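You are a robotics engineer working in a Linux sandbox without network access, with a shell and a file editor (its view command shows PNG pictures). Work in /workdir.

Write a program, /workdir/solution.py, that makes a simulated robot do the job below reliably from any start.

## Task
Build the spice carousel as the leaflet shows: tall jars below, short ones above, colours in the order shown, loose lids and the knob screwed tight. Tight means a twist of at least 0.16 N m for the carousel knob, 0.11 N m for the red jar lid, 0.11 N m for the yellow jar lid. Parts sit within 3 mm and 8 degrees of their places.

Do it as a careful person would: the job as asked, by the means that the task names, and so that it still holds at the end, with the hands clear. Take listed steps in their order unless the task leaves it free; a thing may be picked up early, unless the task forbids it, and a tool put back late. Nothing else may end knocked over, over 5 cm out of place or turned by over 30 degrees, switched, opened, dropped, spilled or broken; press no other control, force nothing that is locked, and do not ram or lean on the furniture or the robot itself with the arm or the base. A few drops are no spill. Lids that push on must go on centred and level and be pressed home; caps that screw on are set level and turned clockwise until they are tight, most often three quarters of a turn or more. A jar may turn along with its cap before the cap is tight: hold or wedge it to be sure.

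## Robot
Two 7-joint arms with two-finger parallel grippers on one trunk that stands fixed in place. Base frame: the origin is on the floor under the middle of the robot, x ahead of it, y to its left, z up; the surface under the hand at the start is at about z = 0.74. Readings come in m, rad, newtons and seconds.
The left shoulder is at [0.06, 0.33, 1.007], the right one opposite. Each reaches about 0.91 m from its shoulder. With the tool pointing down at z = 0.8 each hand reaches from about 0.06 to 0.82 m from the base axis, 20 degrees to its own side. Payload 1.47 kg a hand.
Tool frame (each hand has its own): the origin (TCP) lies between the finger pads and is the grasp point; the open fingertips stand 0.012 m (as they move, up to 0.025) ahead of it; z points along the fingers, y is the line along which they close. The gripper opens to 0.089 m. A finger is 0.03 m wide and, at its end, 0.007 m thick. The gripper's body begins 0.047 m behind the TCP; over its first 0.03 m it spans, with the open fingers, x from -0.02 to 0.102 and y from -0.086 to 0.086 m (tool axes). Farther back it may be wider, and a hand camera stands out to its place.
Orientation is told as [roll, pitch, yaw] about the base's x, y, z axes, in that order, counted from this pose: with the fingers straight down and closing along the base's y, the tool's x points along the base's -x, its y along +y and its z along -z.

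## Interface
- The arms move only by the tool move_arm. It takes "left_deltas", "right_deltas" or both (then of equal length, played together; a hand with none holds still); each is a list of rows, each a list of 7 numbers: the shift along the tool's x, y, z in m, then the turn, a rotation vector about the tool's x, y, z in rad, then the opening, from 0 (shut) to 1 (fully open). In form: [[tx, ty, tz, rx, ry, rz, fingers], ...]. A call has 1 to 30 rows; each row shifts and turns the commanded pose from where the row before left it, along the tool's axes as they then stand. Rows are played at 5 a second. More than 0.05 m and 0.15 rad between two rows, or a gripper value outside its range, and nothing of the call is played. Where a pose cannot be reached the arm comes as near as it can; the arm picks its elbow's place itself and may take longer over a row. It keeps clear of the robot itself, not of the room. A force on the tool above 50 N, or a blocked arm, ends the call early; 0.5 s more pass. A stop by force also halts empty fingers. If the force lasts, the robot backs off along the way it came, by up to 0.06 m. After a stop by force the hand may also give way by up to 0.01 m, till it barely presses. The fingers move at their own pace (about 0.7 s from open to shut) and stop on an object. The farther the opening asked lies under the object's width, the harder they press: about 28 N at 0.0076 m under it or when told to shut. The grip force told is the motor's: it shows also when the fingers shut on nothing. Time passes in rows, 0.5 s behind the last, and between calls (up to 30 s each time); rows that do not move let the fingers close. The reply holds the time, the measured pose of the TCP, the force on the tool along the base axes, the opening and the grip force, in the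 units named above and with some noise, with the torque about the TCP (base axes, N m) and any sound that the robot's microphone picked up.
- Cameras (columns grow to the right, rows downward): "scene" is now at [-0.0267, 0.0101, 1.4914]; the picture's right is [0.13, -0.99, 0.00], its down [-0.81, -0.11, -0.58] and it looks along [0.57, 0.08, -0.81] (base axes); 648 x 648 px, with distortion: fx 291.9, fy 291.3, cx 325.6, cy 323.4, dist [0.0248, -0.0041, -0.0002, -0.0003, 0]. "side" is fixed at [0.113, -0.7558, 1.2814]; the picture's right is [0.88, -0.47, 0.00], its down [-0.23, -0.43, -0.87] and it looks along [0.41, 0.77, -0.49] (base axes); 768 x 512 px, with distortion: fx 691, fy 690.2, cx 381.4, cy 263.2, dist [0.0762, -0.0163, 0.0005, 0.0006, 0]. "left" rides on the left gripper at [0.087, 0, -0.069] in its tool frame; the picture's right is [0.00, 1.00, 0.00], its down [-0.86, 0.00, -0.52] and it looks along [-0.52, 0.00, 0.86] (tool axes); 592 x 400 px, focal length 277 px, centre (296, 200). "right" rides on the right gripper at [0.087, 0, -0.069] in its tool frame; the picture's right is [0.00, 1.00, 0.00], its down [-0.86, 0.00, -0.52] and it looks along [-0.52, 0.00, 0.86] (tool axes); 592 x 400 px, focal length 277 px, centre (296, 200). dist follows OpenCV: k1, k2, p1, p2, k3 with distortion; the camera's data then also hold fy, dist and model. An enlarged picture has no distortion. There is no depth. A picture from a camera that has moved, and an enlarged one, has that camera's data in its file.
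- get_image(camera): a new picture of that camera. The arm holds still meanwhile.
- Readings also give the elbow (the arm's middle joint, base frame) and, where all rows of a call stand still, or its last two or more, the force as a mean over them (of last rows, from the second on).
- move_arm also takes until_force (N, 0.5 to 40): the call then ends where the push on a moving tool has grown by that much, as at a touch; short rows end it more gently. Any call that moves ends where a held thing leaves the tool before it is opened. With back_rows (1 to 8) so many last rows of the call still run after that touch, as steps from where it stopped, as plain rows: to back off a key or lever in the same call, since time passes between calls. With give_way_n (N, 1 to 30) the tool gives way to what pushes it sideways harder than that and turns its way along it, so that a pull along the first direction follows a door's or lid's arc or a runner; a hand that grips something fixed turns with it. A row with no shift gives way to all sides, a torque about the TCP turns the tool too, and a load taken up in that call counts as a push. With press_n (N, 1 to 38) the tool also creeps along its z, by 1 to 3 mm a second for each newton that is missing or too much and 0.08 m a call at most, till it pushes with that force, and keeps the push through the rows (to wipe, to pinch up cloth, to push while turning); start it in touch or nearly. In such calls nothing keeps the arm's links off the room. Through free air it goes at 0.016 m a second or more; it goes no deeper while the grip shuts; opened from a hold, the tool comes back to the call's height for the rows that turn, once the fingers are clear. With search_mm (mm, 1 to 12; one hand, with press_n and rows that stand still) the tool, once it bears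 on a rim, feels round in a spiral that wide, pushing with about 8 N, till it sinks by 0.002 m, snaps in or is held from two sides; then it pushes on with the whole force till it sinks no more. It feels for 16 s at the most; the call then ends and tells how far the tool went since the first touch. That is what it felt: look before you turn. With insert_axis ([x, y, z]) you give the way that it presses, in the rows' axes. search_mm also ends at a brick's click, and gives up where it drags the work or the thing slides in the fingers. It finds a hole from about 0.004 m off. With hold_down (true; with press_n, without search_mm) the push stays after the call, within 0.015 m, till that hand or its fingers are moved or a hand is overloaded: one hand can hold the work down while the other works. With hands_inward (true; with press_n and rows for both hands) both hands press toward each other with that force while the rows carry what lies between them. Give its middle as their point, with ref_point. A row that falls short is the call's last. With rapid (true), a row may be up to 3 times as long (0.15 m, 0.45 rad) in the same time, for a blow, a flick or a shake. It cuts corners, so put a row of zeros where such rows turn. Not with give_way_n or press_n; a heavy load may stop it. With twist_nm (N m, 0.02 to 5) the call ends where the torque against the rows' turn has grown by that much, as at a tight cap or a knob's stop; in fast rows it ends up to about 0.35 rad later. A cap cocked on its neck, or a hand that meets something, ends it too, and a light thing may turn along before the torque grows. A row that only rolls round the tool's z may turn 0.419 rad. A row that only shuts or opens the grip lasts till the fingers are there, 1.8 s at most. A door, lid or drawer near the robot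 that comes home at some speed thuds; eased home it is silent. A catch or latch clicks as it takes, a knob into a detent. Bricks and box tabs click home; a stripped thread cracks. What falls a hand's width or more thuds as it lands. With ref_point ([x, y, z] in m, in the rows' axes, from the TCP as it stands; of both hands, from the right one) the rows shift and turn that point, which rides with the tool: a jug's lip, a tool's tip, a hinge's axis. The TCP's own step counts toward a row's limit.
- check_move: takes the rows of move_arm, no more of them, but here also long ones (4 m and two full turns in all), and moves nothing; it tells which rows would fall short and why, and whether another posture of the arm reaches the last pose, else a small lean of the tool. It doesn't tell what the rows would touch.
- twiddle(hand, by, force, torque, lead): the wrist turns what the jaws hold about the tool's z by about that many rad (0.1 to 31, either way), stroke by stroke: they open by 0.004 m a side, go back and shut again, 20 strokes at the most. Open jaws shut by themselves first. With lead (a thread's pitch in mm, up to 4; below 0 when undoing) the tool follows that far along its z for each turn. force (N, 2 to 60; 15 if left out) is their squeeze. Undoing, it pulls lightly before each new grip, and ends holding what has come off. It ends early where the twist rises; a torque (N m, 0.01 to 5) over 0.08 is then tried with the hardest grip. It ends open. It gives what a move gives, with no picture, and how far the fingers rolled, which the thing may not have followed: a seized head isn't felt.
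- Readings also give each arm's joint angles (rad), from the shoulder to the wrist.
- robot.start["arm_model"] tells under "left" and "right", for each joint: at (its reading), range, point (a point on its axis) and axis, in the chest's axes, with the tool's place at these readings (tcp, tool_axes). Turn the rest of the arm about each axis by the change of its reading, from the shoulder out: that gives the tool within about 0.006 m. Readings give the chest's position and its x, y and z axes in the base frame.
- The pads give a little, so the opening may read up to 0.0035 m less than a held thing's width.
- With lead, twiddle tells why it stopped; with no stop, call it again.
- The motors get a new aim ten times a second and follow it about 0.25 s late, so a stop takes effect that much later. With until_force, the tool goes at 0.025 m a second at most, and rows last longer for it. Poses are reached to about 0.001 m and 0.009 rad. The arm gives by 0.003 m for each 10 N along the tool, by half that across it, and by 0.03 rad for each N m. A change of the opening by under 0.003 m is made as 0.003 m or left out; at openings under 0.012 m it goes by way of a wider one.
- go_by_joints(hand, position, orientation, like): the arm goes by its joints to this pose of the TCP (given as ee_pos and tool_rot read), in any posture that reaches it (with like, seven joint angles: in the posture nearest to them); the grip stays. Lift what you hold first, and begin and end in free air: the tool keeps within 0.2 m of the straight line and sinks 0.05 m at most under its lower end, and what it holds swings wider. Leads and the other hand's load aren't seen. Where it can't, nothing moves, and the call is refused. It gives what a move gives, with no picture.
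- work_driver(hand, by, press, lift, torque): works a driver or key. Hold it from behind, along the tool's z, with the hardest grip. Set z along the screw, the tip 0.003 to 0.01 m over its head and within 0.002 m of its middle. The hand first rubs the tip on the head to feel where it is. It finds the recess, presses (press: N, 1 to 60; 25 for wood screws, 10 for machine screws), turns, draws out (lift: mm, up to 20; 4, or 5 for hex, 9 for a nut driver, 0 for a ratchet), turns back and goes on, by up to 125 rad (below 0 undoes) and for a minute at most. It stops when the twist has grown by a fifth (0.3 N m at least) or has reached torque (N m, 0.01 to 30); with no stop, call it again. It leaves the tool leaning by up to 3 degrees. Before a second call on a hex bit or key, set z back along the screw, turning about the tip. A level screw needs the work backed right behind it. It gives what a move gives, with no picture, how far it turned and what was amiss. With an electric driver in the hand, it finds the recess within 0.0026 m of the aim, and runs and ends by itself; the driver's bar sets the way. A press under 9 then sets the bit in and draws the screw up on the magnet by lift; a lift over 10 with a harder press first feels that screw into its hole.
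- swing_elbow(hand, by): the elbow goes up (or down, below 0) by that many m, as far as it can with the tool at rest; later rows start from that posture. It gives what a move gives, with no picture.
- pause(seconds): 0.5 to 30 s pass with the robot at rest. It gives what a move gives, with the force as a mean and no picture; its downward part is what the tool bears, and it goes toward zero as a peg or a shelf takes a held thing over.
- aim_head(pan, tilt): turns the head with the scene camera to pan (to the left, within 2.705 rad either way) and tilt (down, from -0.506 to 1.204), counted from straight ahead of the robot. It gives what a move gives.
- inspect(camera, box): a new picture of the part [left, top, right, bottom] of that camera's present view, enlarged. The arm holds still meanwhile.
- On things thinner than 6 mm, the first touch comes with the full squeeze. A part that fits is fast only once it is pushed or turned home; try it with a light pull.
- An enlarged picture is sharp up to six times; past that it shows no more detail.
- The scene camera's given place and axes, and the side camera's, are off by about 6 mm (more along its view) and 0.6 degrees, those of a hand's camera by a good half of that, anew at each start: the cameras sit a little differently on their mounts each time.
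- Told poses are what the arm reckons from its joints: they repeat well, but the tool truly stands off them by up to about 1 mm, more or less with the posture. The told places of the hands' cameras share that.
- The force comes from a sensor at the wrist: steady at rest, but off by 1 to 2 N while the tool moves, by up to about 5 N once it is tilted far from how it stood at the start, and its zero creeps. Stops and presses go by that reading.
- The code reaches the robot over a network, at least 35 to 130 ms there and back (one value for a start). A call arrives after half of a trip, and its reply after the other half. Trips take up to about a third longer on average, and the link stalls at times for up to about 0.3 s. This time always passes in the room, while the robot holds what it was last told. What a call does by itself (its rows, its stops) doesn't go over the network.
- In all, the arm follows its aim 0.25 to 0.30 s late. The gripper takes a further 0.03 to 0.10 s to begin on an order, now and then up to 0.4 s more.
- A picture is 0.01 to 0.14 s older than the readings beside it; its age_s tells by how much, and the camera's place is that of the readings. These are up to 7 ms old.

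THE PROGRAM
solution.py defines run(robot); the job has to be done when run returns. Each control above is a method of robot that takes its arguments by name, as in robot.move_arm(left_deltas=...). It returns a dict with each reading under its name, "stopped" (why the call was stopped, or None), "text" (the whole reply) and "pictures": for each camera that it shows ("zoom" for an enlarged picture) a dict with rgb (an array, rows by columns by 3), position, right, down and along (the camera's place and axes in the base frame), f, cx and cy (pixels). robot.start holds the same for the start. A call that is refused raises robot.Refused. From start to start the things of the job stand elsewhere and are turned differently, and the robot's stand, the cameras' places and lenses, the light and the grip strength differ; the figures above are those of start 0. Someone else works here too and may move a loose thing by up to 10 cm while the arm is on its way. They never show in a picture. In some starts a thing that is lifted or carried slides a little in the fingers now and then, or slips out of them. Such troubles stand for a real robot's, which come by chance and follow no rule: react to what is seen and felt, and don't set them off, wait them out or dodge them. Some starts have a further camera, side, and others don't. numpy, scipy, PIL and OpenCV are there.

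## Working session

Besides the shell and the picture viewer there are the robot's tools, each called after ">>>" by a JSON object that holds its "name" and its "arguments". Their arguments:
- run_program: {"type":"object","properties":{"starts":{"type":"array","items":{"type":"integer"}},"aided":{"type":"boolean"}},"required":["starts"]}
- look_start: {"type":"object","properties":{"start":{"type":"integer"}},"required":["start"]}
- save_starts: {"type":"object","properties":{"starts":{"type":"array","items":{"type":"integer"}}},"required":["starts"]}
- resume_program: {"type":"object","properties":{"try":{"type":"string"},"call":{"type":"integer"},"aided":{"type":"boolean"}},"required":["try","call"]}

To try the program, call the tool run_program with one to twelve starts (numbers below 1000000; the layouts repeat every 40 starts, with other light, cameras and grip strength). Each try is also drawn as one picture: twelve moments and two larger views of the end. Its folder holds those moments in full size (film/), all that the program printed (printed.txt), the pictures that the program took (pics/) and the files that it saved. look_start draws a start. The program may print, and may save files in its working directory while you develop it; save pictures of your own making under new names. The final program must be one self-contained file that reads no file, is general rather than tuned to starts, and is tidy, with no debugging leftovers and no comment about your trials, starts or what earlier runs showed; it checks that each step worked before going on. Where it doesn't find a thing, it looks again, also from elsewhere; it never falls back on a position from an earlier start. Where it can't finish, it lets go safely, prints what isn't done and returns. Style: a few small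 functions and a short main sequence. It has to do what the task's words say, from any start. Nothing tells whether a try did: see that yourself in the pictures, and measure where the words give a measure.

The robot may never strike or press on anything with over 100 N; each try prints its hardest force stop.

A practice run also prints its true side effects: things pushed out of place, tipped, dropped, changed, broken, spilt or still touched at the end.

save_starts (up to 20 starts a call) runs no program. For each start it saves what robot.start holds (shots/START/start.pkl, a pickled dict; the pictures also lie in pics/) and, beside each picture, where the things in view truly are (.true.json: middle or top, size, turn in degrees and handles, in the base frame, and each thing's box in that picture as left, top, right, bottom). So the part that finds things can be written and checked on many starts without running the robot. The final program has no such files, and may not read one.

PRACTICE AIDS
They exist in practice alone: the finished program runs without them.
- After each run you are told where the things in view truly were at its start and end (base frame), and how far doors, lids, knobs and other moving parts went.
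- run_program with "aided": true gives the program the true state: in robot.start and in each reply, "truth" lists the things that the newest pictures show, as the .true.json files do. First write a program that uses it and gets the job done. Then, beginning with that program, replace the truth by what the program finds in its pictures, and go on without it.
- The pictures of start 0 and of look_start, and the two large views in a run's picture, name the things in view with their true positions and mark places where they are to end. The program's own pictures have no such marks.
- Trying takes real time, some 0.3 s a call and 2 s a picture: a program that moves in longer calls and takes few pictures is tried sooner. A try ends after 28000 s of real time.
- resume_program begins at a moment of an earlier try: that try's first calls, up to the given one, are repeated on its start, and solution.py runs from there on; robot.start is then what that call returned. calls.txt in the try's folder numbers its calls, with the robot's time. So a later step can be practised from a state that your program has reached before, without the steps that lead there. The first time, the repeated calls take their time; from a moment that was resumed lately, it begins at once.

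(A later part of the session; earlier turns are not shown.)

```bash
cd /workdir/dev; cat p4.py; cat tail.py; cat mk.sh; cat ed.py
```

```text
# ---------------------------------------------------------------- the job

ROD_TOP = 0.171
HEIGHTS = {"ring": 0.018, "lower tray": 0.026, "sleeve": 0.056, "upper tray": 0.126, "knob": 0.156}   # over the foot's underside
THREADS = {"lid": (0.003, 0.003), "knob": (0.00125, 0.0075)}       # pitch, and depth from set on to seated
TIGHT = 0.2
TRIES = 4


def sits_at(thing, place):
    return np.linalg.norm(thing.p - place) < 0.005 and thing.tilt < 0.15


def install(bench, thing, seat, fall=0.0):
    """Brings a part to its seat in the carousel, lets go, and checks that it sits there."""
    def place():
        return seat.ghost(thing).p - fall * UP, seat.base.R if thing.is_jar else thing.R

    if not sits_at(thing, place()[0]):
        release(bench, arm := bring(bench, thing, seat))
        views = [arm.look()]
        if thing.is_jar:
            check_carousel(bench, views)
        thing.place(*place())
        if thing.is_jar and not shows_jar(bench, thing, views, 0.72):
            raise Trouble(f"the {thing} isn't in its pocket")
        if abs(refit(bench, thing, views)) > 0.005 or not sits_at(thing, place()[0]):
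            raise Trouble(f"the {thing} doesn't sit in its place")
    thing.place(*place())
    bench.loose.remove(thing)
    bench.built.append(thing)


def thread_on(bench, part, height):
    """Puts a part on the rod. The ring slides down the last bit, since the rod leaves the hand no room there."""
    fall = 0.019 * (part.kind == "ring")
    seat = Seat(bench.foot, (height + fall) * UP, ROD_TOP - height - fall, holds=1 if part.kind == "ring" else 2)
    install(bench, part, seat, fall)


def pocket(tray, jar):
    return Seat(tray, POCKET_CIRCLE * level(COLOURS.index(jar.colour) * np.pi / 3) + 0.005 * UP, slack=0.0025)


def ways_round(bench, tray, angle):
    """Ways to swing a jar, and with it the tray, by this angle."""
    near, around, found = bench.obstacles(), bench.obstacles(without=[tray, *tray.riders]), []
    for jar, arm in product(tray.riders, bench.arms):
        for hold in HOLDS[jar.kind][:4]:
            key = arm, hold, jar, round(3 * bearing(jar.p - tray.p))
            for start in stances(arm, hold, jar, hold.width + 0.009, near):
                poses = [swung(start.pose, tray.p, angle * t) for t in (1, 0.5)]
                cost, blockers = around.judge(arm, poses, hold.width)
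                cost += start.cost + arm.strain(raised(poses[0], 0.05)) + 0.2 * arm.is_parked + 2 * bench.tried[key]
                found += [(cost, key, start.pose)] * int(cost < np.inf and not blockers + start.blockers)
    return sorted(found, key=lambda way: way[0])


def turn_tray(bench, tray, angle, within):
    """Turns a tray on the rod by swinging one of its jars round."""
    goal = bearing(tray.R[:, 0]) + angle
    for _ in range(9):
        rest = wrap(goal - bearing(tray.R[:, 0]))
        if abs(rest) < within:
            return
        steps = [rest / np.ceil(abs(rest) / most) for most in (1.35, 0.6)]
        step, options = next(((s, options) for s in steps if (options := ways_round(bench, tray, s))), (0, []))
        if not options:
            break
        _, bench.plan, pose = options[0]
        arm, hold, jar, _ = bench.plan
        log("turn", round(step, 3), "by", jar, arm.name, HOLDS[jar.kind].index(hold))  #D
        check_carousel(bench, [hover(bench, arm, pose)], jar)
        path = [swung(pose, tray.p, step * t) for t in (0, 0.5, 1)]
        insist(arm.reaches([*path, raised(path[2], 0.05)]))
        straddle(arm, jar, hold.like(jar, pose), hold.width + 0.008)
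        arm.grip(hold.width)
        arm.play(arc(arm.pose, tray.p, step + 0.015 * np.sign(step)))
        tray.place(tray.p, rot(step * UP) @ tray.R)
        release(bench, arm)
        check_carousel(bench, [arm.look()])
    raise Trouble("the tray doesn't turn as it should")


def turn_to_front(tray, point, side):
    """The turn that brings a point of the tray to face the shoulder on this side."""
    return wrap(bearing([0.06, 0.2 * np.sign(side), 0] - tray.p) - bearing(point - tray.p))


def cost_to_bring(bench, thing, seat):
    return min([way.cost for way in ways(bench, thing, seat)], default=np.inf)


def add_jar(bench, tray, jars):
    """Stands the handiest of the jars in its pocket, and turns the tray first if no pocket is in easy reach."""
    def seated(jar):
        return sits_at(jar, pocket(tray, jar).ghost(jar).p)

    def turn(jar):
        return turn_to_front(tray, pocket(tray, jar).ghost(jar).p, jar.p[1])

    waiting = [jar for jar in jars if jar in bench.loose]
    if not tray.riders and not any(map(seated, waiting)):     # any pocket will do for the first
        sixths = round(turn(min(waiting, key=lambda jar: jar.tilt)) / (np.pi / 3))
        tray.place(tray.p, tray.R @ rot(sixths * np.pi / 3 * UP))
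    costs = {jar: -1 if seated(jar) else cost_to_bring(bench, jar, pocket(tray, jar)) for jar in waiting}
    jar = min(waiting, key=costs.get)
    log("costs", *(f"{j.colour} {c:.2f}" for j, c in costs.items()))  #D
    if costs[jar] > 1.5 and tray.riders:
        jar = min(waiting, key=lambda jar: abs(turn(jar)))
        turn_tray(bench, tray, turn(jar), 0.4)
    install(bench, jar, pocket(tray, jar))
    tray.riders.append(jar)


def check_jars(bench, tray, jars):
    """Looks whether all jars still stand in the tray, and puts back those that don't."""
    if len(tray.riders) == len(jars):
        count_jars(bench)
        if len(tray.riders) < len(jars):
            raise Trouble("a jar has left its pocket")
    while len(tray.riders) < len(jars):
        add_jar(bench, tray, jars)


def set_lid(bench, tray, jar, lid):
    """Sets a lid level on its jar."""
    seat = Seat(jar, (jar.shape.height - 0.009) * UP)
    if cost_to_bring(bench, lid, seat) > 1.0:
        turn_tray(bench, tray, turn_to_front(tray, jar.p, lid.p[1]), 0.4)
    release(bench, arm := bring(bench, lid, seat))
    lid.place(seat.ghost(lid).p, jar.R)
    view, others = arm.look(), [t for t in bench.built if t is not jar]
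    shares = [fit([t.moved(t.p, t.R)], [view], BUILT_IN, others)[0] for t in (lid, jar)]
    log("   lid on?", np.round(np.array(shares) / bench.typical, 2))  #D
    if shares[0] < max(0.45 * bench.typical, shares[1]):
        raise Trouble(f"the lid doesn't sit on the {jar}")
    jar.kind = jar.kind.split()[-1]
    bench.loose.remove(lid)


def stroke_start(arm, thing, start, width):
    """Takes the open fingers round a lid or knob to where a stroke starts, as deep as it has gone by now."""
    pitch, depth = THREADS[thing.kind]
    arm.opening, pose = width + 0.005, raised(start, -np.clip(thing.turned / (2 * np.pi) * pitch, 0, depth))
    arm.play([arm.pose] + arc(arm.pose, thing.p, wrap(heading_of(pose[1]) - heading_of(arm.pose[1])), step=0.14))
    arm.settle_at(pose, 0.0007)
    arm.opening = 0.0


def stroke(arm, thing, angle, step, width, **options):
    """Turns a lid or knob clockwise by an angle and lets go. Returns whether the twist stopped it, and that twist."""
    heading, lead = heading_of(arm.pose[1]), THREADS[thing.kind][0] / (2 * np.pi)
    stopped = arm.play([arm.pose] + arc(arm.pose, thing.p, -angle, -angle * lead, step), expect_stop=True, **options)
    arm.check_grip(width)
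    thing.turned += wrap(heading - heading_of(arm.pose[1]))
    twist = arm.twist(thing.p)
    arm.fingers(width + 0.005)
    log("   stroke", round(thing.turned, 2), round(angle, 2), stopped, round(twist - arm.twist(thing.p), 3), arm["ft_force"], round(arm.pose[0][2], 4)) if stopped or abs(angle) < 0.26 or abs(twist - arm.twist(thing.p)) > 0.06 else 0  #D
    return stopped, twist - arm.twist(thing.p)


def screw(arm, thing, start, sweep, width):
    """Turns a lid or knob till it is tight: in whole strokes while it runs freely, then in short and slow ones."""
    pitch, depth = THREADS[thing.kind]
    lead, firm, snug = pitch / (2 * np.pi), 0, False
    while firm < 2:
        if thing.turned * lead > depth + 0.004:
            thing.turned = 0.0
            raise Trouble(f"the {thing} doesn't come tight")
        stroke_start(arm, thing, start, width)
        angle, step, limit = (0.25, 0.03, 0.32) if snug else (sweep, 0.11, 0.14)
        stopped, twist = stroke(arm, thing, angle, step, width, twist_nm=limit)
        firm = (firm + (stopped or twist > TIGHT)) * snug
        snug = stopped or twist > 0.08
    log("tight after", round(thing.turned, 2))  #D
    if thing.turned * lead < depth - 0.0013:
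        while thing.turned > -1:
            stroke_start(arm, thing, swung(start, thing.p, -sweep), width)
            stroke(arm, thing, -sweep, 0.08, width)
        thing.turned = 0.0
        raise Trouble(f"the {thing} was cocked on its thread")


def gather_crew(bench, tray, jar, lid):
    """Chooses how the two hands will work on a jar's lid, clears their room and turns the jar to them."""
    for _ in range(5):
        obstacles = bench.obstacles(without=[tray, *tray.riders])
        if not (options := crews(bench.arms, tray, jar, lid_on(jar, lid), obstacles, bench.tried)):
            break
        crew = options[0]
        log("crew", round(crew.cost, 2), crew.turner.name, "turn", round(crew.turn, 2), "hold", HOLDS["lid"].index(crew.hold), "sweep", round(crew.sweep, 2), *crew.blockers)  #D
        if not crew.blockers:
            turn_tray(bench, tray, crew.turn, 0.06)
            return crew
        set_aside(bench, crew.blockers[0], None, [hand_skin(backed_off(crew.steady, d), OPEN) for d in (0, 0.05, 0.1)])
    raise Trouble(f"no way for two hands to work on the {jar}")


def lid_on(jar, lid):
    """The lid, placed as it is set on the jar."""
    lid.place(jar.at(jar.shape.height - 0.0095), jar.R)
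    return lid


def steady(bench, crew, jar):
    """Takes hold of a jar from the side, as it stands in its pocket."""
    arm, planned = crew.holder, crew.steady
    grip = min(STEADYING[jar.kind], key=lambda g: np.linalg.norm(g.R[:, 2] - planned[1][2]))
    arm.opening = 0.06
    bench.approach(arm, backed_off(grip.like(jar, planned), 0.11))
    insist(arm.reaches([grip.like(jar, planned)]))
    arm.settle_at(backed_off(grip.like(jar, planned), 0.05), 0.001)
    seen, across = jar.moved(jar.p, jar.R), arm.pose[1][:, 1]
    share = fit([seen], [arm.look()], BUILT_IN, [t for t in bench.things if t is not jar])[0]
    log("   steady sees", round(share / bench.typical, 2), (seen.p - jar.p) * 1000, seen.R[:2, 2])  #D
    if share < 0.45 * bench.typical:
        raise Trouble(f"the {jar} isn't where it should be")
    pose = shifted(grip.like(jar, planned), (seen.middle - jar.middle) @ across * across)
    arm.opening = 0.053
    arm.settle_at(backed_off(pose, 0.03), 0.0007)
    if arm.touch(pose):
        raise Trouble(f"the hand met something on its way to the {jar}")
    arm.settle_at(pose)
    arm.fingers(0.0)
    for _ in range(4):
        if arm.gap > 0.045:                                   # it has closed on the pocket's rim
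            arm.fingers(0.054)
            arm.settle_at(pose := raised(pose, 0.001))
            arm.fingers(0.0)
    log("   steadied", arm.gap, arm["ft_force"], arm.pose[0])  #D
    arm.check_grip(0.042)


def screw_lid(bench, tray, jar, lid):
    """Screws a jar's lid tight, while the other hand holds the jar."""
    crew = gather_crew(bench, tray, jar, lid)
    turner, holder, bench.plan = crew.turner, crew.holder, crew.key
    bench.park(turner)
    try:
        steady(bench, crew, jar)
        turner.opening = OPEN
        bench.approach(turner, bench.clear_above(turner, raised(crew.start, 0.04)))
        check_carousel(bench, [turner.look()], jar)
        start = crew.hold.like(lid_on(jar, lid), crew.start)
        insist(turner.reaches([start, swung(start, lid.p, -crew.sweep)]))
        straddle(turner, lid, start, 0.048)
        screw(turner, lid, start, crew.sweep, 0.043)
    finally:
        if not turner.is_parked:
            release(bench, turner)
            bench.park(turner)
        if np.linalg.norm(holder.pose[0] - jar.middle) < 0.08:
            holder.fingers(0.05)
            holder.go(backed_off(holder.pose, 0.11))
    check_carousel(bench, [holder.look()], jar)
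    bench.park(holder)


def align(bench, lower, upper):
    """Turns the upper tray till each colour stands over its own."""
    for _ in range(5):
        bench.plan = arm = min(bench.arms, key=lambda arm: arm.is_parked + 2 * bench.tried[arm])
        view = face_carousel(bench, arm, 1.3, 0.16, 0.2)
        for tray in (lower, upper):
            refit(bench, tray, [view])
        offset = wrap(bearing(lower.R[:, 0]) - bearing(upper.R[:, 0]))
        log("offset", round(offset, 3))  #D
        if abs(offset) < 0.025:
            return
        turn_tray(bench, upper, offset, 0.02)
    raise Trouble("the trays don't stay in line")


def set_knob(bench, knob):
    """Sets the knob on the rod and starts its thread."""
    arm = bring(bench, knob, Seat(bench.foot, (HEIGHTS["knob"] + 0.0075) * UP, 0.0075, holds=3))
    arm.play(arc(arm.pose, bench.foot.p, -0.3))
    release(bench, arm)
    bench.loose.remove(knob)
    bench.built.append(knob)


def screw_knob(bench, knob):
    """Screws the knob tight, in strokes as long as the arm allows."""
    obstacles, options = bench.obstacles(without=[knob]), []
    for key in product(bench.arms, HOLDS["knob"][:3]):
        arm, hold = key
        poses = [hold.tool(knob, spin) for spin in SPINS]
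        costs = [obstacles.judge(arm, [raised(pose, h) for h in (0, -0.008)], 0.04)[0] + arm.strain(raised(pose, 0.04)) for pose in poses]
        cost, k, sweep = best_stroke(np.array(costs) / 8, (3, 6, 9, 11)[:max(4 - int(bench.tried[key]), 1)])
        options.append((cost + 0.02 * (arm.is_parked + bench.tried[key]), key, poses[k], sweep))
    cost, bench.plan, start, sweep = min(options, key=lambda option: option[0])
    if cost == np.inf:
        raise Trouble("no way to turn the knob")
    arm, hold = bench.plan
    log("knob", arm.name, HOLDS["knob"].index(hold), sweep)  #D
    check_carousel(bench, [hover(bench, arm, start, 0.04)])
    knob.place(knob.p, np.eye(3))
    start = hold.like(knob, start)
    insist(arm.reaches([swung(start, knob.p, -sweep * t) for t in (0, 0.3, 0.6, 1, 0.6, 0.3, 0)]))
    straddle(arm, knob, start, hold.width + 0.01)
    screw(arm, knob, start, sweep, hold.width)
    release(bench, arm)


def let_go(bench):
    """Puts back what a hand still holds, and takes both hands out of the way."""
    for arm in sorted(bench.arms, key=lambda arm: arm.load is not None):
        if arm.load and arm.gap > arm.hold.width - 0.005:
            arm.go(bench.clear_above(arm, arm.pose))
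            bench.travel(arm, raised(arm.origin, 0.03))
            arm.touch(arm.origin)
        if arm.load or not arm.is_parked:
            release(bench, arm)
        bench.park(arm)


def attempt(bench, step, *parts):
    """Does a step. If something goes wrong, it clears the hands, looks over the table and starts afresh."""
    troubles, upset = 0, False
    for _ in range(6 * TRIES):
        try:
            if upset or any(arm.load for arm in bench.arms):
                let_go(bench)
            if upset:
                resurvey(bench)
            upset, bench.plan = False, None
            step(bench, *parts)
            return True
        except Replan:
            log("Replan")  #D
            bench.tried[bench.plan] += 1
        except Trouble as trouble:
            print(f"Trouble: {trouble}")
            bench.tried[bench.plan] += 0.4
            troubles, upset, bench.plan = troubles + 1, True, None
            if troubles == TRIES:
                break
    return False


def kit():
    """The loose parts that the leaflet lists."""
    return ([Thing(kind, "wood") for kind in ("knob", "tray", "tray")] + [Thing("ring", "white"), Thing("sleeve", "white")]
            + [Thing("lid", colour) for colour in ("yellow", "red", "red")]
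            + [Thing("open tall" if colour in ("red", "yellow") else "tall", colour) for colour in COLOURS]
            + [Thing("open short" if colour == "red" else "short", colour) for colour in COLOURS])


def leaflet_steps(bench):
    """The steps in the leaflet's order: each a name, a function and its parts."""
    def parts(name):
        return sorted((t for t in bench.loose if name in str(t)), key=lambda t: -t.p[1])

    def lid_steps(name, tray, lid):
        jar, = parts(name)
        return [(f"{jar.colour} lid of the {name.split()[-1]} jar", step, tray, jar, lid) for step in (set_lid, screw_lid)]

    lower_tray, upper_tray = parts("tray")
    return [("glide ring", thread_on, *parts("ring"), HEIGHTS["ring"]),
            ("lower tray", thread_on, lower_tray, HEIGHTS["lower tray"]),
            *[("tall jars", add_jar, lower_tray, parts("tall"))] * 6,
            *lid_steps("yellow open tall", lower_tray, *parts("yellow lid")),
            *lid_steps("red open tall", lower_tray, parts("red lid")[0]),
            ("tall jars", check_jars, lower_tray, parts("tall")),
            ("sleeve", thread_on, *parts("sleeve"), HEIGHTS["sleeve"]),
            ("upper tray", thread_on, upper_tray, HEIGHTS["upper tray"]),
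            *[("short jars", add_jar, upper_tray, parts("short"))] * 6,
            *lid_steps("red open short", upper_tray, parts("red lid")[1]),
            ("short jars", check_jars, upper_tray, parts("short")),
            ("colours over each other", align, lower_tray, upper_tray),
            ("knob", set_knob, *parts("knob")),
            ("knob", screw_knob, *parts("knob")),
            ("last check of the colours", align, lower_tray, upper_tray)]


def run(robot):
    bench = Bench(robot, Thing("foot", "wood"), kit())
    try:
        survey(bench)
    except Trouble as trouble:
        return print(f"Not done: nothing is built, since {trouble}")
    steps = leaflet_steps(bench)
    while steps and attempt(bench, *steps[0][1:]):
        steps.pop(0)
    attempt(bench, let_go)
    if steps:
        print("Not done:", ", ".join(dict.fromkeys(name for name, *_ in steps)))
import pickle, time, base64, zlib
np.set_printoptions(suppress=True, linewidth=200, precision=4)
RESUME = None
STOP_AT = 99
DEV = dict(calls=0, pics=[], t0=time.time(), all=None)
def log(*a):
    print(f"[{DEV['calls']}/{len(DEV['pics']) - 1}]", *[np.round(x, 1) if isinstance(x, np.ndarray) and x.size == 3 and abs(x).max() > 1.6 else x for x in a], flush=True)
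def note(arm, reply, swing=None):
    if swing is not None and (abs(arm['joint angles'] - arm.posture(swing)).max() > 0.9 or np.linalg.norm(arm.pose[0] - swing[0]) > 0.004): log('   swung', arm.name, arm['joint angles'].round(1), np.round(arm.posture(swing), 1), ((arm.pose[0] - swing[0]) * 1000).round())
    extra = [l[:200] for l in reply['text'].split('\n') if not l.startswith(('clock', 'left_', 'right_', 'chest', 'head pan', 'left joints', 'right joints', 'stopped'))]
    extra = [l for l in extra if l.strip() and 'until_force' not in l and 'twist' not in l and 'stops so far' not in l]
    open('joints.txt', 'a').write(f"{DEV['calls']} " + ' '.join(f'{x:.3f}' for n in ('left', 'right') for k in ('joint angles', 'ee_pos', 'tool_rot', 'elbow') for x in reply[f'{n}_{k}']) + f" {arm.name == 'right':d} {int(any('other arm' in l for l in extra))}\n")
    extra = [l[l.find('(row'):] if 'out of reach' in l else l for l in extra]
    if extra: print('   !', DEV['calls'], arm.name, extra)
def keep(arm, view, picture):
    DEV['pics'].append((DEV['calls'], arm.name, view.tool_p, view.tool_R, view.gap, {k: picture[k] for k in ('f', 'cx', 'cy')}, arm.camera.mount.copy(), arm.camera.mat.copy()))
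    pickle.dump(DEV['pics'], open('pics.pkl', 'wb'))
class Counted:
    def __init__(self, robot): self.r = robot; self.start = robot.start; self.Refused = robot.Refused
    def __getattr__(self, name):
        def call(**kw):
            DEV['calls'] += 1
            return getattr(self.r, name)(**kw)
        return call
def dump(bench):
    A = DEV['all']
    return dict(calls=DEV['calls'], things=[(t.kind, t.colour, t.p.tolist(), t.R.tolist(), [A.index(r) for r in t.riders]) for t in A],
                loose=[A.index(t) for t in bench.loose], built=[A.index(t) for t in bench.built], typical=float(bench.typical),
                leaflet=bench.leaflet.tolist(), edge=float(bench.clutter[0, 1]), area=bench.area.tolist(), readings={k: v for k, v in bench.arms[0].readings.items() if k.startswith(('left_', 'right_'))},
                arms=[(a.camera.mount.tolist(), a.camera.mat.tolist(), a.opening) for a in bench.arms])
def restore(bench, S):
    A = DEV['all']
    for t, (kind, colour, p, R, riders) in zip(A, S['things']):
        t.kind, t.p, t.R, t.riders = kind, np.array(p), np.array(R), [A[i] for i in riders]
    bench.loose, bench.built, bench.typical = [A[i] for i in S['loose']], [A[i] for i in S['built']], S['typical']
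    bench.leaflet, bench.area = np.array(S['leaflet']), np.float32(S['area'])
    bench.clutter = np.mgrid[0.3:0.9:0.012, 0:0.25:0.012, 0:1].reshape(3, -1).T + [0, S['edge'], MAT + 0.04]
    bench.arms[0].readings.update(S['readings']); DEV['calls'] = S['calls']
    for a, (m, c, o) in zip(bench.arms, S['arms']): a.camera.mount, a.camera.mat, a.opening = np.array(m), np.array(c), o
def begin(robot, S):
    bench = Bench(Counted(robot), Thing("foot", "wood"), kit()); DEV['all'] = bench.things
    if S: restore(bench, S['first'])
    else: survey(bench)
    first, steps = dump(bench), leaflet_steps(bench)
    if S: restore(bench, S)
    return bench, first, steps
def run(robot):
    import io, contextlib, traceback, sys
    class Tee:
        def __init__(s, o): s.o, s.t = o, []
        def write(s, x): s.t.append(x); open('log.txt', 'a').write(x)
        def flush(s): pass
    sys.stdout = tee = Tee(sys.stdout)
    i, end = -1, 'DONE'
    try:
        bench, first, steps = begin(robot, RESUME)
        for i, (name, *step) in enumerate(steps):
            if RESUME and i < RESUME['step'] or i >= STOP_AT: continue
            print(f"== {i} {name} call {DEV['calls']} clock {bench.arms[0].readings.get('clock')} real {time.time() - DEV['t0']:.0f}")
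            pickle.dump(dict(dump(bench), step=i, first=first), open(f'state{i}.pkl', 'wb'))
            if not attempt(bench, *step):
                end = f'FAILED {i} {name}'; break
        attempt(bench, let_go)
        pickle.dump(dict(dump(bench), step=99, first=first), open('state99.pkl', 'wb'))
    except Exception:
        traceback.print_exc(file=sys.stdout); end = f'CRASH {i}'
    text = ''.join(tee.t); sys.stdout = tee.o
    end += f" troubles {text.count('Trouble:')} resurveys {text.count('resurvey')}"; print(end); open('log.txt', 'a').write(end + '\n')
#!/bin/bash
# mk.sh dev [tail] | final
cd /workdir/dev
if [ "$1" = final ]; then
  for f in p1.py p2.py p3.py p4.py; do grep -v '#D$' $f; [ $f != p4.py ] && printf '\n\n'; done > ../solution.py
else
  for f in p1.py p2.py p3.py p4.py tail.py $2; do cat $f; printf '\n\n'; done > ../solution.py
fi
python3 -m py_compile ../solution.py && wc -l ../solution.py; rm -rf ../__pycache__
def sub(f,*pairs):
    s=open(f).read()
    for a,b in pairs:
        assert s.count(a)==1,(f,s.count(a),a)
        s=s.replace(a,b)
    open(f,'w').write(s)
def between(f,a,b,new):
    s=open(f).read(); i=s.index(a); j=s.index(b,i) if b else len(s)
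    open(f,'w').write(s[:i]+new+s[j:])
```

```bash
cd /workdir/dev; cat p2.py
```

```text
# ---------------------------------------------------------------- the arms

OPEN = 0.0888
TOOL_AT_ZERO = np.diag([-1.0, 1.0, -1.0])


class Trouble(Exception):
    """A step didn't go as planned."""


class Replan(Exception):
    """Nothing is amiss, but the step has to be planned anew."""


def attitude(heading, tilt):
    """The camera stands towards heading; the fingers lean that way by tilt (camera up), or away (camera low)."""
    return rot(heading * UP) @ rot([0, -tilt, 0]) @ np.diag([1.0, -1.0, -1.0])


def heading_of(R):
    return bearing(-R[:, 1]) - np.pi / 2


def shifted(pose, by):
    return pose[0] + by, pose[1]


def raised(pose, height):
    return shifted(pose, height * UP)


def at_least(pose, height):
    return raised(pose, max(height - pose[0][2], 0))


def backed_off(pose, distance):
    return shifted(pose, -distance * pose[1][:, 2])


def swung(pose, centre, angle):
    """The pose turned about the vertical through centre."""
    return centre + rot(angle * UP) @ (pose[0] - centre), rot(angle * UP) @ pose[1]


def arc(pose, centre, angle, rise=0.0, step=0.08):
    return [raised(swung(pose, centre, angle * t), rise * t) for t in np.linspace(0, 1, int(abs(angle) / step) + 2)[1:]]


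def line(start, end, turn=None, split=1):
    """Poses from start to end, split to a row. The heading changes by turn, or else the short way round."""
    (p0, R0), (p1, R1) = start, end
    turn = wrap(heading_of(R1) - heading_of(R0)) if turn is None else turn
    rest = Rotation.from_matrix(R0.T @ rot(-turn * UP) @ R1).as_rotvec()
    count = int(max(np.linalg.norm(p1 - p0) / 0.035, (abs(turn) + np.linalg.norm(rest)) / 0.14) + 1) * split
    return [(p0 + t * (p1 - p0), rot(t * turn * UP) @ R0 @ rot(t * rest)) for t in np.linspace(0, 1, count + 1)[1:]]


def through(stops):
    return [pose for a, b in zip(stops, stops[1:]) for pose in line(a, b)]


class Arm:
    """One arm with its gripper and camera. Poses are pairs (TCP, tool axes)."""

    def __init__(self, robot, readings, name):
        self.robot, self.readings, self.name = robot, readings, name
        self.side = 1 if name == "left" else -1
        self.shoulder = np.array([0.06, 0.33 * self.side, 1.007])
        self.rest = np.array([0.36, 0.54 * self.side, 1.07]), attitude(0.3 * self.side, 0.4)
        self.camera, self.opening = Camera(), OPEN
        self.load = self.hold = self.origin = None

    def __getitem__(self, reading):
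        return np.array(self.readings[f"{self.name}_{reading}"])

    @property
    def pose(self):
        return self["ee_pos"], Rotation.from_euler("xyz", self["tool_rot"]).as_matrix() @ TOOL_AT_ZERO

    @property
    def gap(self):
        return float(self["opening"])

    @property
    def is_parked(self):
        return np.linalg.norm(self.pose[0] - self.rest[0]) < 0.02

    def twist(self, centre):
        """The torque on the hand about the vertical through centre. Its zero changes with the hand's pose."""
        return (self["torque"] + np.cross(self.pose[0] - centre, self["ft_force"]))[2]

    def roll(self, pose):
        """The heading of a pose against the direction from the shoulder: about the angle of the last joint."""
        return wrap(heading_of(pose[1]) - bearing(pose[0] - self.shoulder))

    def wrist(self, pose):
        """About the middle of the wrist, which stands off the tool's axis towards a point under the shoulder."""
        on_axis = pose[0] - 0.2467 * pose[1][:, 2]
        towards = self.shoulder - 0.3 * (1 + pose[1][2, 2]) * UP - on_axis
        return on_axis + 0.076 * unit(towards - (towards @ pose[1][:, 2]) * pose[1][:, 2])

    def elbow(self, wrist):
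        """Where the elbow is when it stands as high as it goes."""
        way, reach = unit(wrist - self.shoulder), min(np.linalg.norm(wrist - self.shoulder), 0.648)
        along = (reach ** 2 + 0.2977 ** 2 - 0.3512 ** 2) / (2 * reach)
        return self.shoulder + along * way + np.sqrt(0.2977 ** 2 - along ** 2) * unit(UP - way[2] * way)

    def posture(self, pose):
        """Roughly the joint angles for a pose, with the elbow high and the forearm untwisted."""
        elbow = self.elbow(wrist := self.wrist(pose))
        azimuth = bearing(wrist - self.shoulder)
        upper, fore, tool = (np.arctan2(v @ level(azimuth), v[2]) for v in (elbow - self.shoulder, wrist - elbow, pose[1][:, 2]))
        upper, fore = upper - 0.177, fore + 0.223
        angles = -self.side * azimuth, upper, 0, fore - upper, 0, tool % (2 * np.pi) - fore, self.side * self.roll(pose)
        return [float(angle) for angle in angles]

    def bones(self, pose):
        """Points along the forearm and the wrist."""
        joints = [self.elbow(wrist := self.wrist(pose)), wrist, backed_off(pose, 0.2467)[0], backed_off(pose, 0.13)[0]]
        return np.vstack([np.linspace(a, b, n) for a, b, n in zip(joints, joints[1:], (12, 4, 5))])

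    @property
    def skin(self):
        """Points on the hand and the forearm as they stand."""
        rings = self.bones(self.pose)[:, None] + 0.05 * np.vstack([np.eye(3), -np.eye(3)])
        return np.vstack([hand_skin(self.pose, self.gap), *rings])

    def slack(self, pose):
        """How much farther the arm could stretch at this pose."""
        return 0.649 - np.linalg.norm(self.wrist(pose) - self.shoulder)

    def strain(self, pose):
        """The cost of a pose for the arm alone."""
        slack, roll = self.slack(pose), abs(self.roll(pose))
        return 20 * max(0.04 - slack, 0) + 0.4 * (roll / np.pi) ** 2 if slack > 0.006 and roll < 3.0 else np.inf

    def flight(self, start, end):
        """As line, but turning the way that keeps the last joint within its range."""
        roll = self.roll(start)
        if np.allclose(start[0], self.pose[0], atol=0.15) and abs(roll) > 2.4:
            joint = self["joint angles"][6] * self.side
            roll = joint + wrap(roll - joint)
        sweep = bearing(end[0] - self.shoulder) - bearing(start[0] - self.shoulder)
        return line(start, end, self.roll(end) - roll + sweep)

    def rows(self, poses):
        return [[*map(float, R.T @ (q - p)), *map(float, Rotation.from_matrix(R.T @ Q).as_rotvec()), self.opening / OPEN]
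                for (p, R), (q, Q) in zip([self.pose, *poses], poses)]

    def reaches(self, stops):
        """Asks the robot whether the arm, as it stands, can go through these poses."""
        poses = through([self.pose, *stops])
        rows = self.rows([poses[k] for k in np.unique(np.linspace(0, len(poses) - 1, 30).astype(int))])
        try:
            text = self.robot.check_move(**{f"{self.name}_deltas": rows})["text"]
        except self.robot.Refused:
            log("   check refused")  #D
            return False
        if "every row is in reach" not in text: log("   check:", text[text.find("(row"):][:130])  #D
        return "every row is in reach" in text

    def swing_to(self, pose):
        """Goes to a pose by the joints, which undoes the twists that rows leave in the arm. Tells whether it could."""
        angles = Rotation.from_matrix(pose[1] @ TOOL_AT_ZERO).as_euler("xyz")
        try:
            self.readings.update(self.robot.go_by_joints(
                hand=self.name, position=pose[0].tolist(), orientation=angles.tolist(), like=self.posture(pose)))
            note(self, self.readings, pose)  #D
        except self.robot.Refused:
            log("   swing refused", self.name, pose[0], round(heading_of(pose[1]), 2), pose[1][2])  #D
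            return False
        return True

    def play(self, poses, expect_stop=False, **options):
        """Follows the poses and comes to rest. Tells whether the move was stopped."""
        rows = self.rows(poses) + [[0.0] * 6 + [self.opening / OPEN]]
        for i in range(0, len(rows), 30):
            reply = self.robot.move_arm(**{f"{self.name}_deltas": rows[i:i + 30]}, **options)
            self.readings.update(reply)
            note(self, reply)  #D
            if reply["stopped"] and not expect_stop:
                raise Trouble(f"the {self.name} arm was stopped: {reply['stopped']}")
            if reply["stopped"]:
                return True
        return False

    def go(self, pose, **options):
        return self.play(line(self.pose, pose), **options)

    def settle_at(self, pose, within=0.0004):
        """Goes to a pose near by, and again while it stands off it."""
        for _ in range(3):
            if np.linalg.norm(self.pose[0] - pose[0]) < within and np.allclose(self.pose[1], pose[1], atol=15 * within):
                return
            self.go(pose)
        if np.linalg.norm(self.pose[0] - pose[0]) > 0.003:
            raise Trouble(f"the {self.name} arm falls short")

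    def touch(self, pose, force=7):
        """Goes slowly towards a pose. Tells whether it met something."""
        return self.go(pose, expect_stop=True, until_force=force)

    def feel_for_hole(self):
        """Rubs what the hand holds round on what it bears on, till it sinks. Tells whether it did."""
        height = self.pose[0][2]
        self.play([self.pose], expect_stop=True, press_n=8, search_mm=5, insert_axis=(-self.pose[1][2]).tolist())
        log("   felt", (height - self.pose[0][2]) * 1000, self.readings["text"][-300:])  #D
        return self.pose[0][2] < height - 0.004

    def fingers(self, opening):
        self.opening = min(opening, OPEN)
        self.play([])

    def grip(self, width):
        self.fingers(0.0)
        self.check_grip(width)

    def check_grip(self, width):
        if not -0.005 < self.gap - width < 0.0025:
            raise Trouble(f"the {self.name} hand closed to {self.gap:.4f} m, not on something {width:.4f} m wide")

    def look(self):
        picture = self.robot.get_image(camera=self.name)["pictures"][self.name]
        view = View(picture, self.camera, *self.pose, self.gap)
        keep(self, view, picture)  #D
        return view


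# ---------------------------------------------------------------- planning

class Hold:
    """A way to have a thing in the hand: its pose (p, R) in the tool frame, and its width between the pads."""

    def __init__(self, p, R, width):
        self.p, self.R, self.width = p, R, width

    def tool(self, thing, spin):
        """The tool's pose for a thing that stands so, the hand being turned round the thing's axis by spin."""
        R = thing.R @ rot(spin * UP) @ self.R.T
        return thing.p - R @ self.p, R

    def spin(self, thing, pose):
        return bearing((thing.R.T @ pose[1] @ self.R)[:, 0])

    def like(self, thing, pose):
        """The tool's pose for the thing that is most like the one given."""
        return self.tool(thing, self.spin(thing, pose))

    def carried(self, thing, pose):
        return thing.moved(pose[0] + pose[1] @ self.p, pose[1] @ self.R)


def pinch(height, tilt, width, depth, x=0.0):
    """The pads meet the thing's axis at that height, depth behind the fingertips and x off their middle."""
    R = attitude(0, tilt).T
    return Hold(np.array([x, 0, tip_reach(width) - depth]) - height * R[:, 2], R, width)


def jar_holds(height):
    return ([pinch(height - 0.016, tilt, 0.042, 0.008, 0.007) for tilt in (0.35, 0.55, 0.15, 0.75)]
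            + [pinch(height - 0.016, tilt, 0.042, 0.008) for tilt in (-0.75, -1.0, 1.0)]
            + [pinch(0.55 * height, tilt, 0.042, 0.007) for tilt in (0.8, -0.8, 1.57, -1.57)])


HOLDS = {
    "ring": [pinch(0.0047, 0.66, 0.040, 0.003, -0.012), pinch(0.004, 0.0, 0.040, 0.0025)],
    "tray": [pinch(0.020, 0.66, 0.025, 0.003, -0.012)],
    "sleeve": [pinch(0.060, tilt, 0.0224, 0.003, -0.012) for tilt in (0.66, 0.9)]
    + [pinch(0.06, 0.0, 0.0224, 0.008), pinch(0.055, 0.8, 0.0224, 0.0), pinch(0.035, 1.57, 0.0224, 0.006)],
    "lid": [pinch(0.0105, tilt, 0.043, 0.004, x) for tilt, x in ((0.0, 0.0), (0.15, 0.0), (0.3, -0.003), (0.5, -0.006))],
    "knob": [pinch(0.0475, tilt, 0.033, 0.007) for tilt in (0.78, 0.55, 0.3, 1.47, -1.47)]
    + [Hold(np.array([0, -0.03, tip_reach(0.06) - 0.006]), rot([-np.pi / 2, 0, 0]) @ rot(np.pi / 2 * UP), 0.060)],
    "tall": jar_holds(0.082), "open tall": jar_holds(0.082), "short": jar_holds(0.052), "open short": jar_holds(0.052),
}
STEADYING = {"tall": [pinch(0.034, tilt, 0.042, 0.007) for tilt in (-0.9, -1.0)],
             "short": [pinch(0.025, -1.57, 0.042, 0.006)]}
SPINS = np.arange(24) * np.pi / 12
ROOM_NEEDED = np.array([1.5, 1.5, 3, 3, 4, 4, 8, 6, 4, 2, 10]) / 1000     # by each box of the hand
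ROOM_IN_FLIGHT = np.maximum(2 * ROOM_NEEDED, 0.014)


def room(pose, gap, points, needed=ROOM_NEEDED):
    """How far each point is from the hand, in multiples of the room that is needed there (3 at most)."""
    q, boxes = (points - pose[0]) @ pose[1], hand_boxes(gap)
    q[:, 1] = abs(q[:, 1])
    near = (abs(q[:, 0] - 0.02) < 0.115) & (q[:, 1] < 0.105) & (q[:, 2] < 0.04)
    d = np.maximum(boxes[:, None, 0::2] - q[near], q[near] - boxes[:, None, 1::2])
    result = np.full(len(points), 3.0)
    result[near] = np.minimum((np.linalg.norm(np.maximum(d, 0), axis=2) / needed[:, None]).min(0), 3)
    return result


def hand_skin(pose, gap):
    """Points along the edges of the hand's boxes."""
    corners = box_corners(hand_boxes(gap))
    edges = [corners[:, i] * t + corners[:, i | bit] * (1 - t)
             for bit in (1, 2, 4) for i in range(8) if not i & bit for t in np.linspace(0, 1, 7)]
    return pose[0] + np.vstack(edges) @ pose[1].T


class Obstacles:
    """Points on all that a hand may run into, each with its owner if that could be moved away."""

    def __init__(self, fixed, loose):
        self.loose = list(loose)
        pieces = [fixed] + [t.skin for t in self.loose]
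        self.points, self.owners = np.vstack(pieces), np.repeat(np.arange(len(pieces)) - 1, [len(p) for p in pieces])

    def wrist_room(self, arm, pose):
        wrist = arm.wrist(pose)
        return (cdist([wrist], self.points)[0] - 0.055) / 0.01 if wrist[2] < 1.0 else np.array(3.0)

    def judge(self, arm, poses, gap, ground=MAT):
        """The cost of coming to the first pose by way of the others (infinite if it can't be) and what is in the way."""
        strain = arm.strain(poses[0])
        rooms, corners = np.full(len(self.points), 3.0), box_corners(hand_boxes(gap))
        for pose in poses:
            heights = (pose[0][2] + corners @ pose[1][2]).min(1).reshape(2, -1) - ground
            if strain == np.inf or heights[:, :2].min() < 0 or heights[:, 2:].min() < 0.007 or arm.wrist(pose)[2] < ground + 0.07:
                return np.inf, []
            rooms = np.minimum(rooms, np.minimum(room(pose, gap, self.points), self.wrist_room(arm, pose)))
        owners = np.unique(self.owners[rooms < 1])
        if -1 in owners:
            return np.inf, []
        blockers, least = [self.loose[i] for i in owners], rooms[~np.isin(self.owners, owners)].min()
        return strain + 0.3 * (3 - least) + sum(5 if t.kind == "tray" else 1.5 for t in blockers), blockers

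    def passable(self, poses, gap, arm):
        """Whether the hand and what it carries pass all with room to spare."""
        for pose in poses:
            if room(pose, gap, self.points, ROOM_IN_FLIGHT).min() < 1 or self.wrist_room(arm, pose).min() < 1:
                return False
            if arm.load:
                skin = arm.hold.carried(arm.load, pose).skin
                centre = (skin.min(0) + skin.max(0))[:2] / 2
                radius = np.linalg.norm(skin[:, :2] - centre, axis=1).max() + 0.015
                under = np.linalg.norm(self.points[:, :2] - centre, axis=1) < radius
                if skin[:, 2].min() < self.points[under, 2].max(initial=MAT) + 0.015:
                    return False
        return True


class Seat:
    """Where a thing is to go: offset from a base part, in that part's axes, and by depth below the mouth of the fit.

    A thing that stops less than slack above it counts as seated."""

    def __init__(self, base, offset=(0, 0, 0), depth=0.009, slack=0.006, holds=None):
        self.base, self.offset, self.holds = base, np.array(offset, float), holds
        self.depth, self.entry, self.slack = depth, depth + 0.007, min(slack, depth - 0.003)

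    def ghost(self, thing):
        return thing.moved(self.base.p + self.base.R @ self.offset, self.base.R)


Stance = namedtuple("Stance", "cost pose blockers")
Way = namedtuple("Way", "cost key arm hold take put")
Crew = namedtuple("Crew", "cost key turn turner hold start sweep holder steady blockers")


def stances(arm, hold, thing, gap, obstacles, spins=SPINS, rise=0.09):
    """The best ways for the hand to stand round a thing."""
    found, ground = [], min(MAT, thing.skin[:, 2].min()) - 0.0002
    for spin in spins:
        pose = hold.tool(thing, spin)
        if pose[1][2, 2] < -0.4 and abs(pose[1][2, 1]) < 0.3 and arm.slack(raised(pose, rise)) > 0.004:
            cost, blockers = obstacles.judge(arm, [raised(pose, h) for h in (0, 0.025, 0.05, 0.075, 0.1)], gap, ground)
            found += [Stance(cost + 2 * abs(pose[1][2, 1]), pose, blockers)] * int(cost < np.inf)
    return sorted(found, key=lambda s: s.cost)[:3]


def best_stroke(costs, steps):
    """Of the costs at all SPINS, the run of one of these lengths that is best: its cost, upper end and sweep."""
    options = [(np.max([np.roll(costs, k) for k in range(n + 1)], 0) + 0.8 / n, n) for n in steps]
    worst, n = min(options, key=lambda option: option[0].min())
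    return worst.min(), worst.argmin(), n * SPINS[1]


def crews(arms, tray, jar, lid, obstacles, tried):
    """Ways for one hand to steady a jar in its pocket while the other turns the lid, the tray being turned first."""
    outward, found = bearing(jar.p - tray.p), []
    neighbours = np.vstack([t.skin for t in tray.riders if t is not jar])
    rod = np.r_[tray.p[:2], 0] + np.arange(0.85, 0.92, 0.004)[:, None] * UP
    for grip, off, hold in product(STEADYING[jar.kind], (0, -0.2, 0.2), HOLDS["lid"]):
        steady = grip.tool(jar, outward + off - bearing(jar.R[:, 0]))
        poses, other_hand = [hold.tool(lid, spin) for spin in SPINS], hand_skin(steady, 0.042)
        rooms = np.array([min(room(pose, 0.048, other_hand, np.maximum(ROOM_NEEDED * 0.8, 0.004)).min(),
                              room(pose, 0.048, rod, ROOM_NEEDED + 0.004).min()) for pose in poses])
        crowding = np.where(rooms < 1, np.inf, 1 / np.maximum(rooms, 1)) + 0.3 * (3 - room(steady, 0.05, neighbours).min())
        for side, (turner, holder) in product(np.arange(-5, 6) * np.pi / 12, (arms, arms[::-1])):
            turn = wrap(np.pi + side - outward)
            turned, held = [swung(pose, tray.p, turn) for pose in poses], swung(steady, tray.p, turn)
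            strains = [c if c == np.inf else c + turner.strain(raised(pose, 0.02)) for c, pose in zip(crowding, turned)]
            cost, k, sweep = best_stroke(np.array(strains), (1, 2, 3, 4))
            if cost < np.inf:
                more, blockers = obstacles.judge(holder, [backed_off(held, d) for d in (0, 0.02, 0.04, 0.07, 0.11)], 0.06)
                askew = abs(wrap(holder.roll(held) - np.pi)) * abs(held[1][2, 0])
                apart = min(cdist(holder.bones(held), turner.bones(turned[k - n])).min() for n in (0, round(sweep / SPINS[1])))
                cost += more + askew ** 2 + 30 * max(0.15 - apart, 0) + tried[key := (jar.kind, turner, side)]
                found.append(Crew(cost, key, turn, turner, hold, turned[k], sweep, holder, held, blockers))
    return sorted((crew for crew in found if crew.cost < np.inf), key=lambda crew: crew.cost)
```

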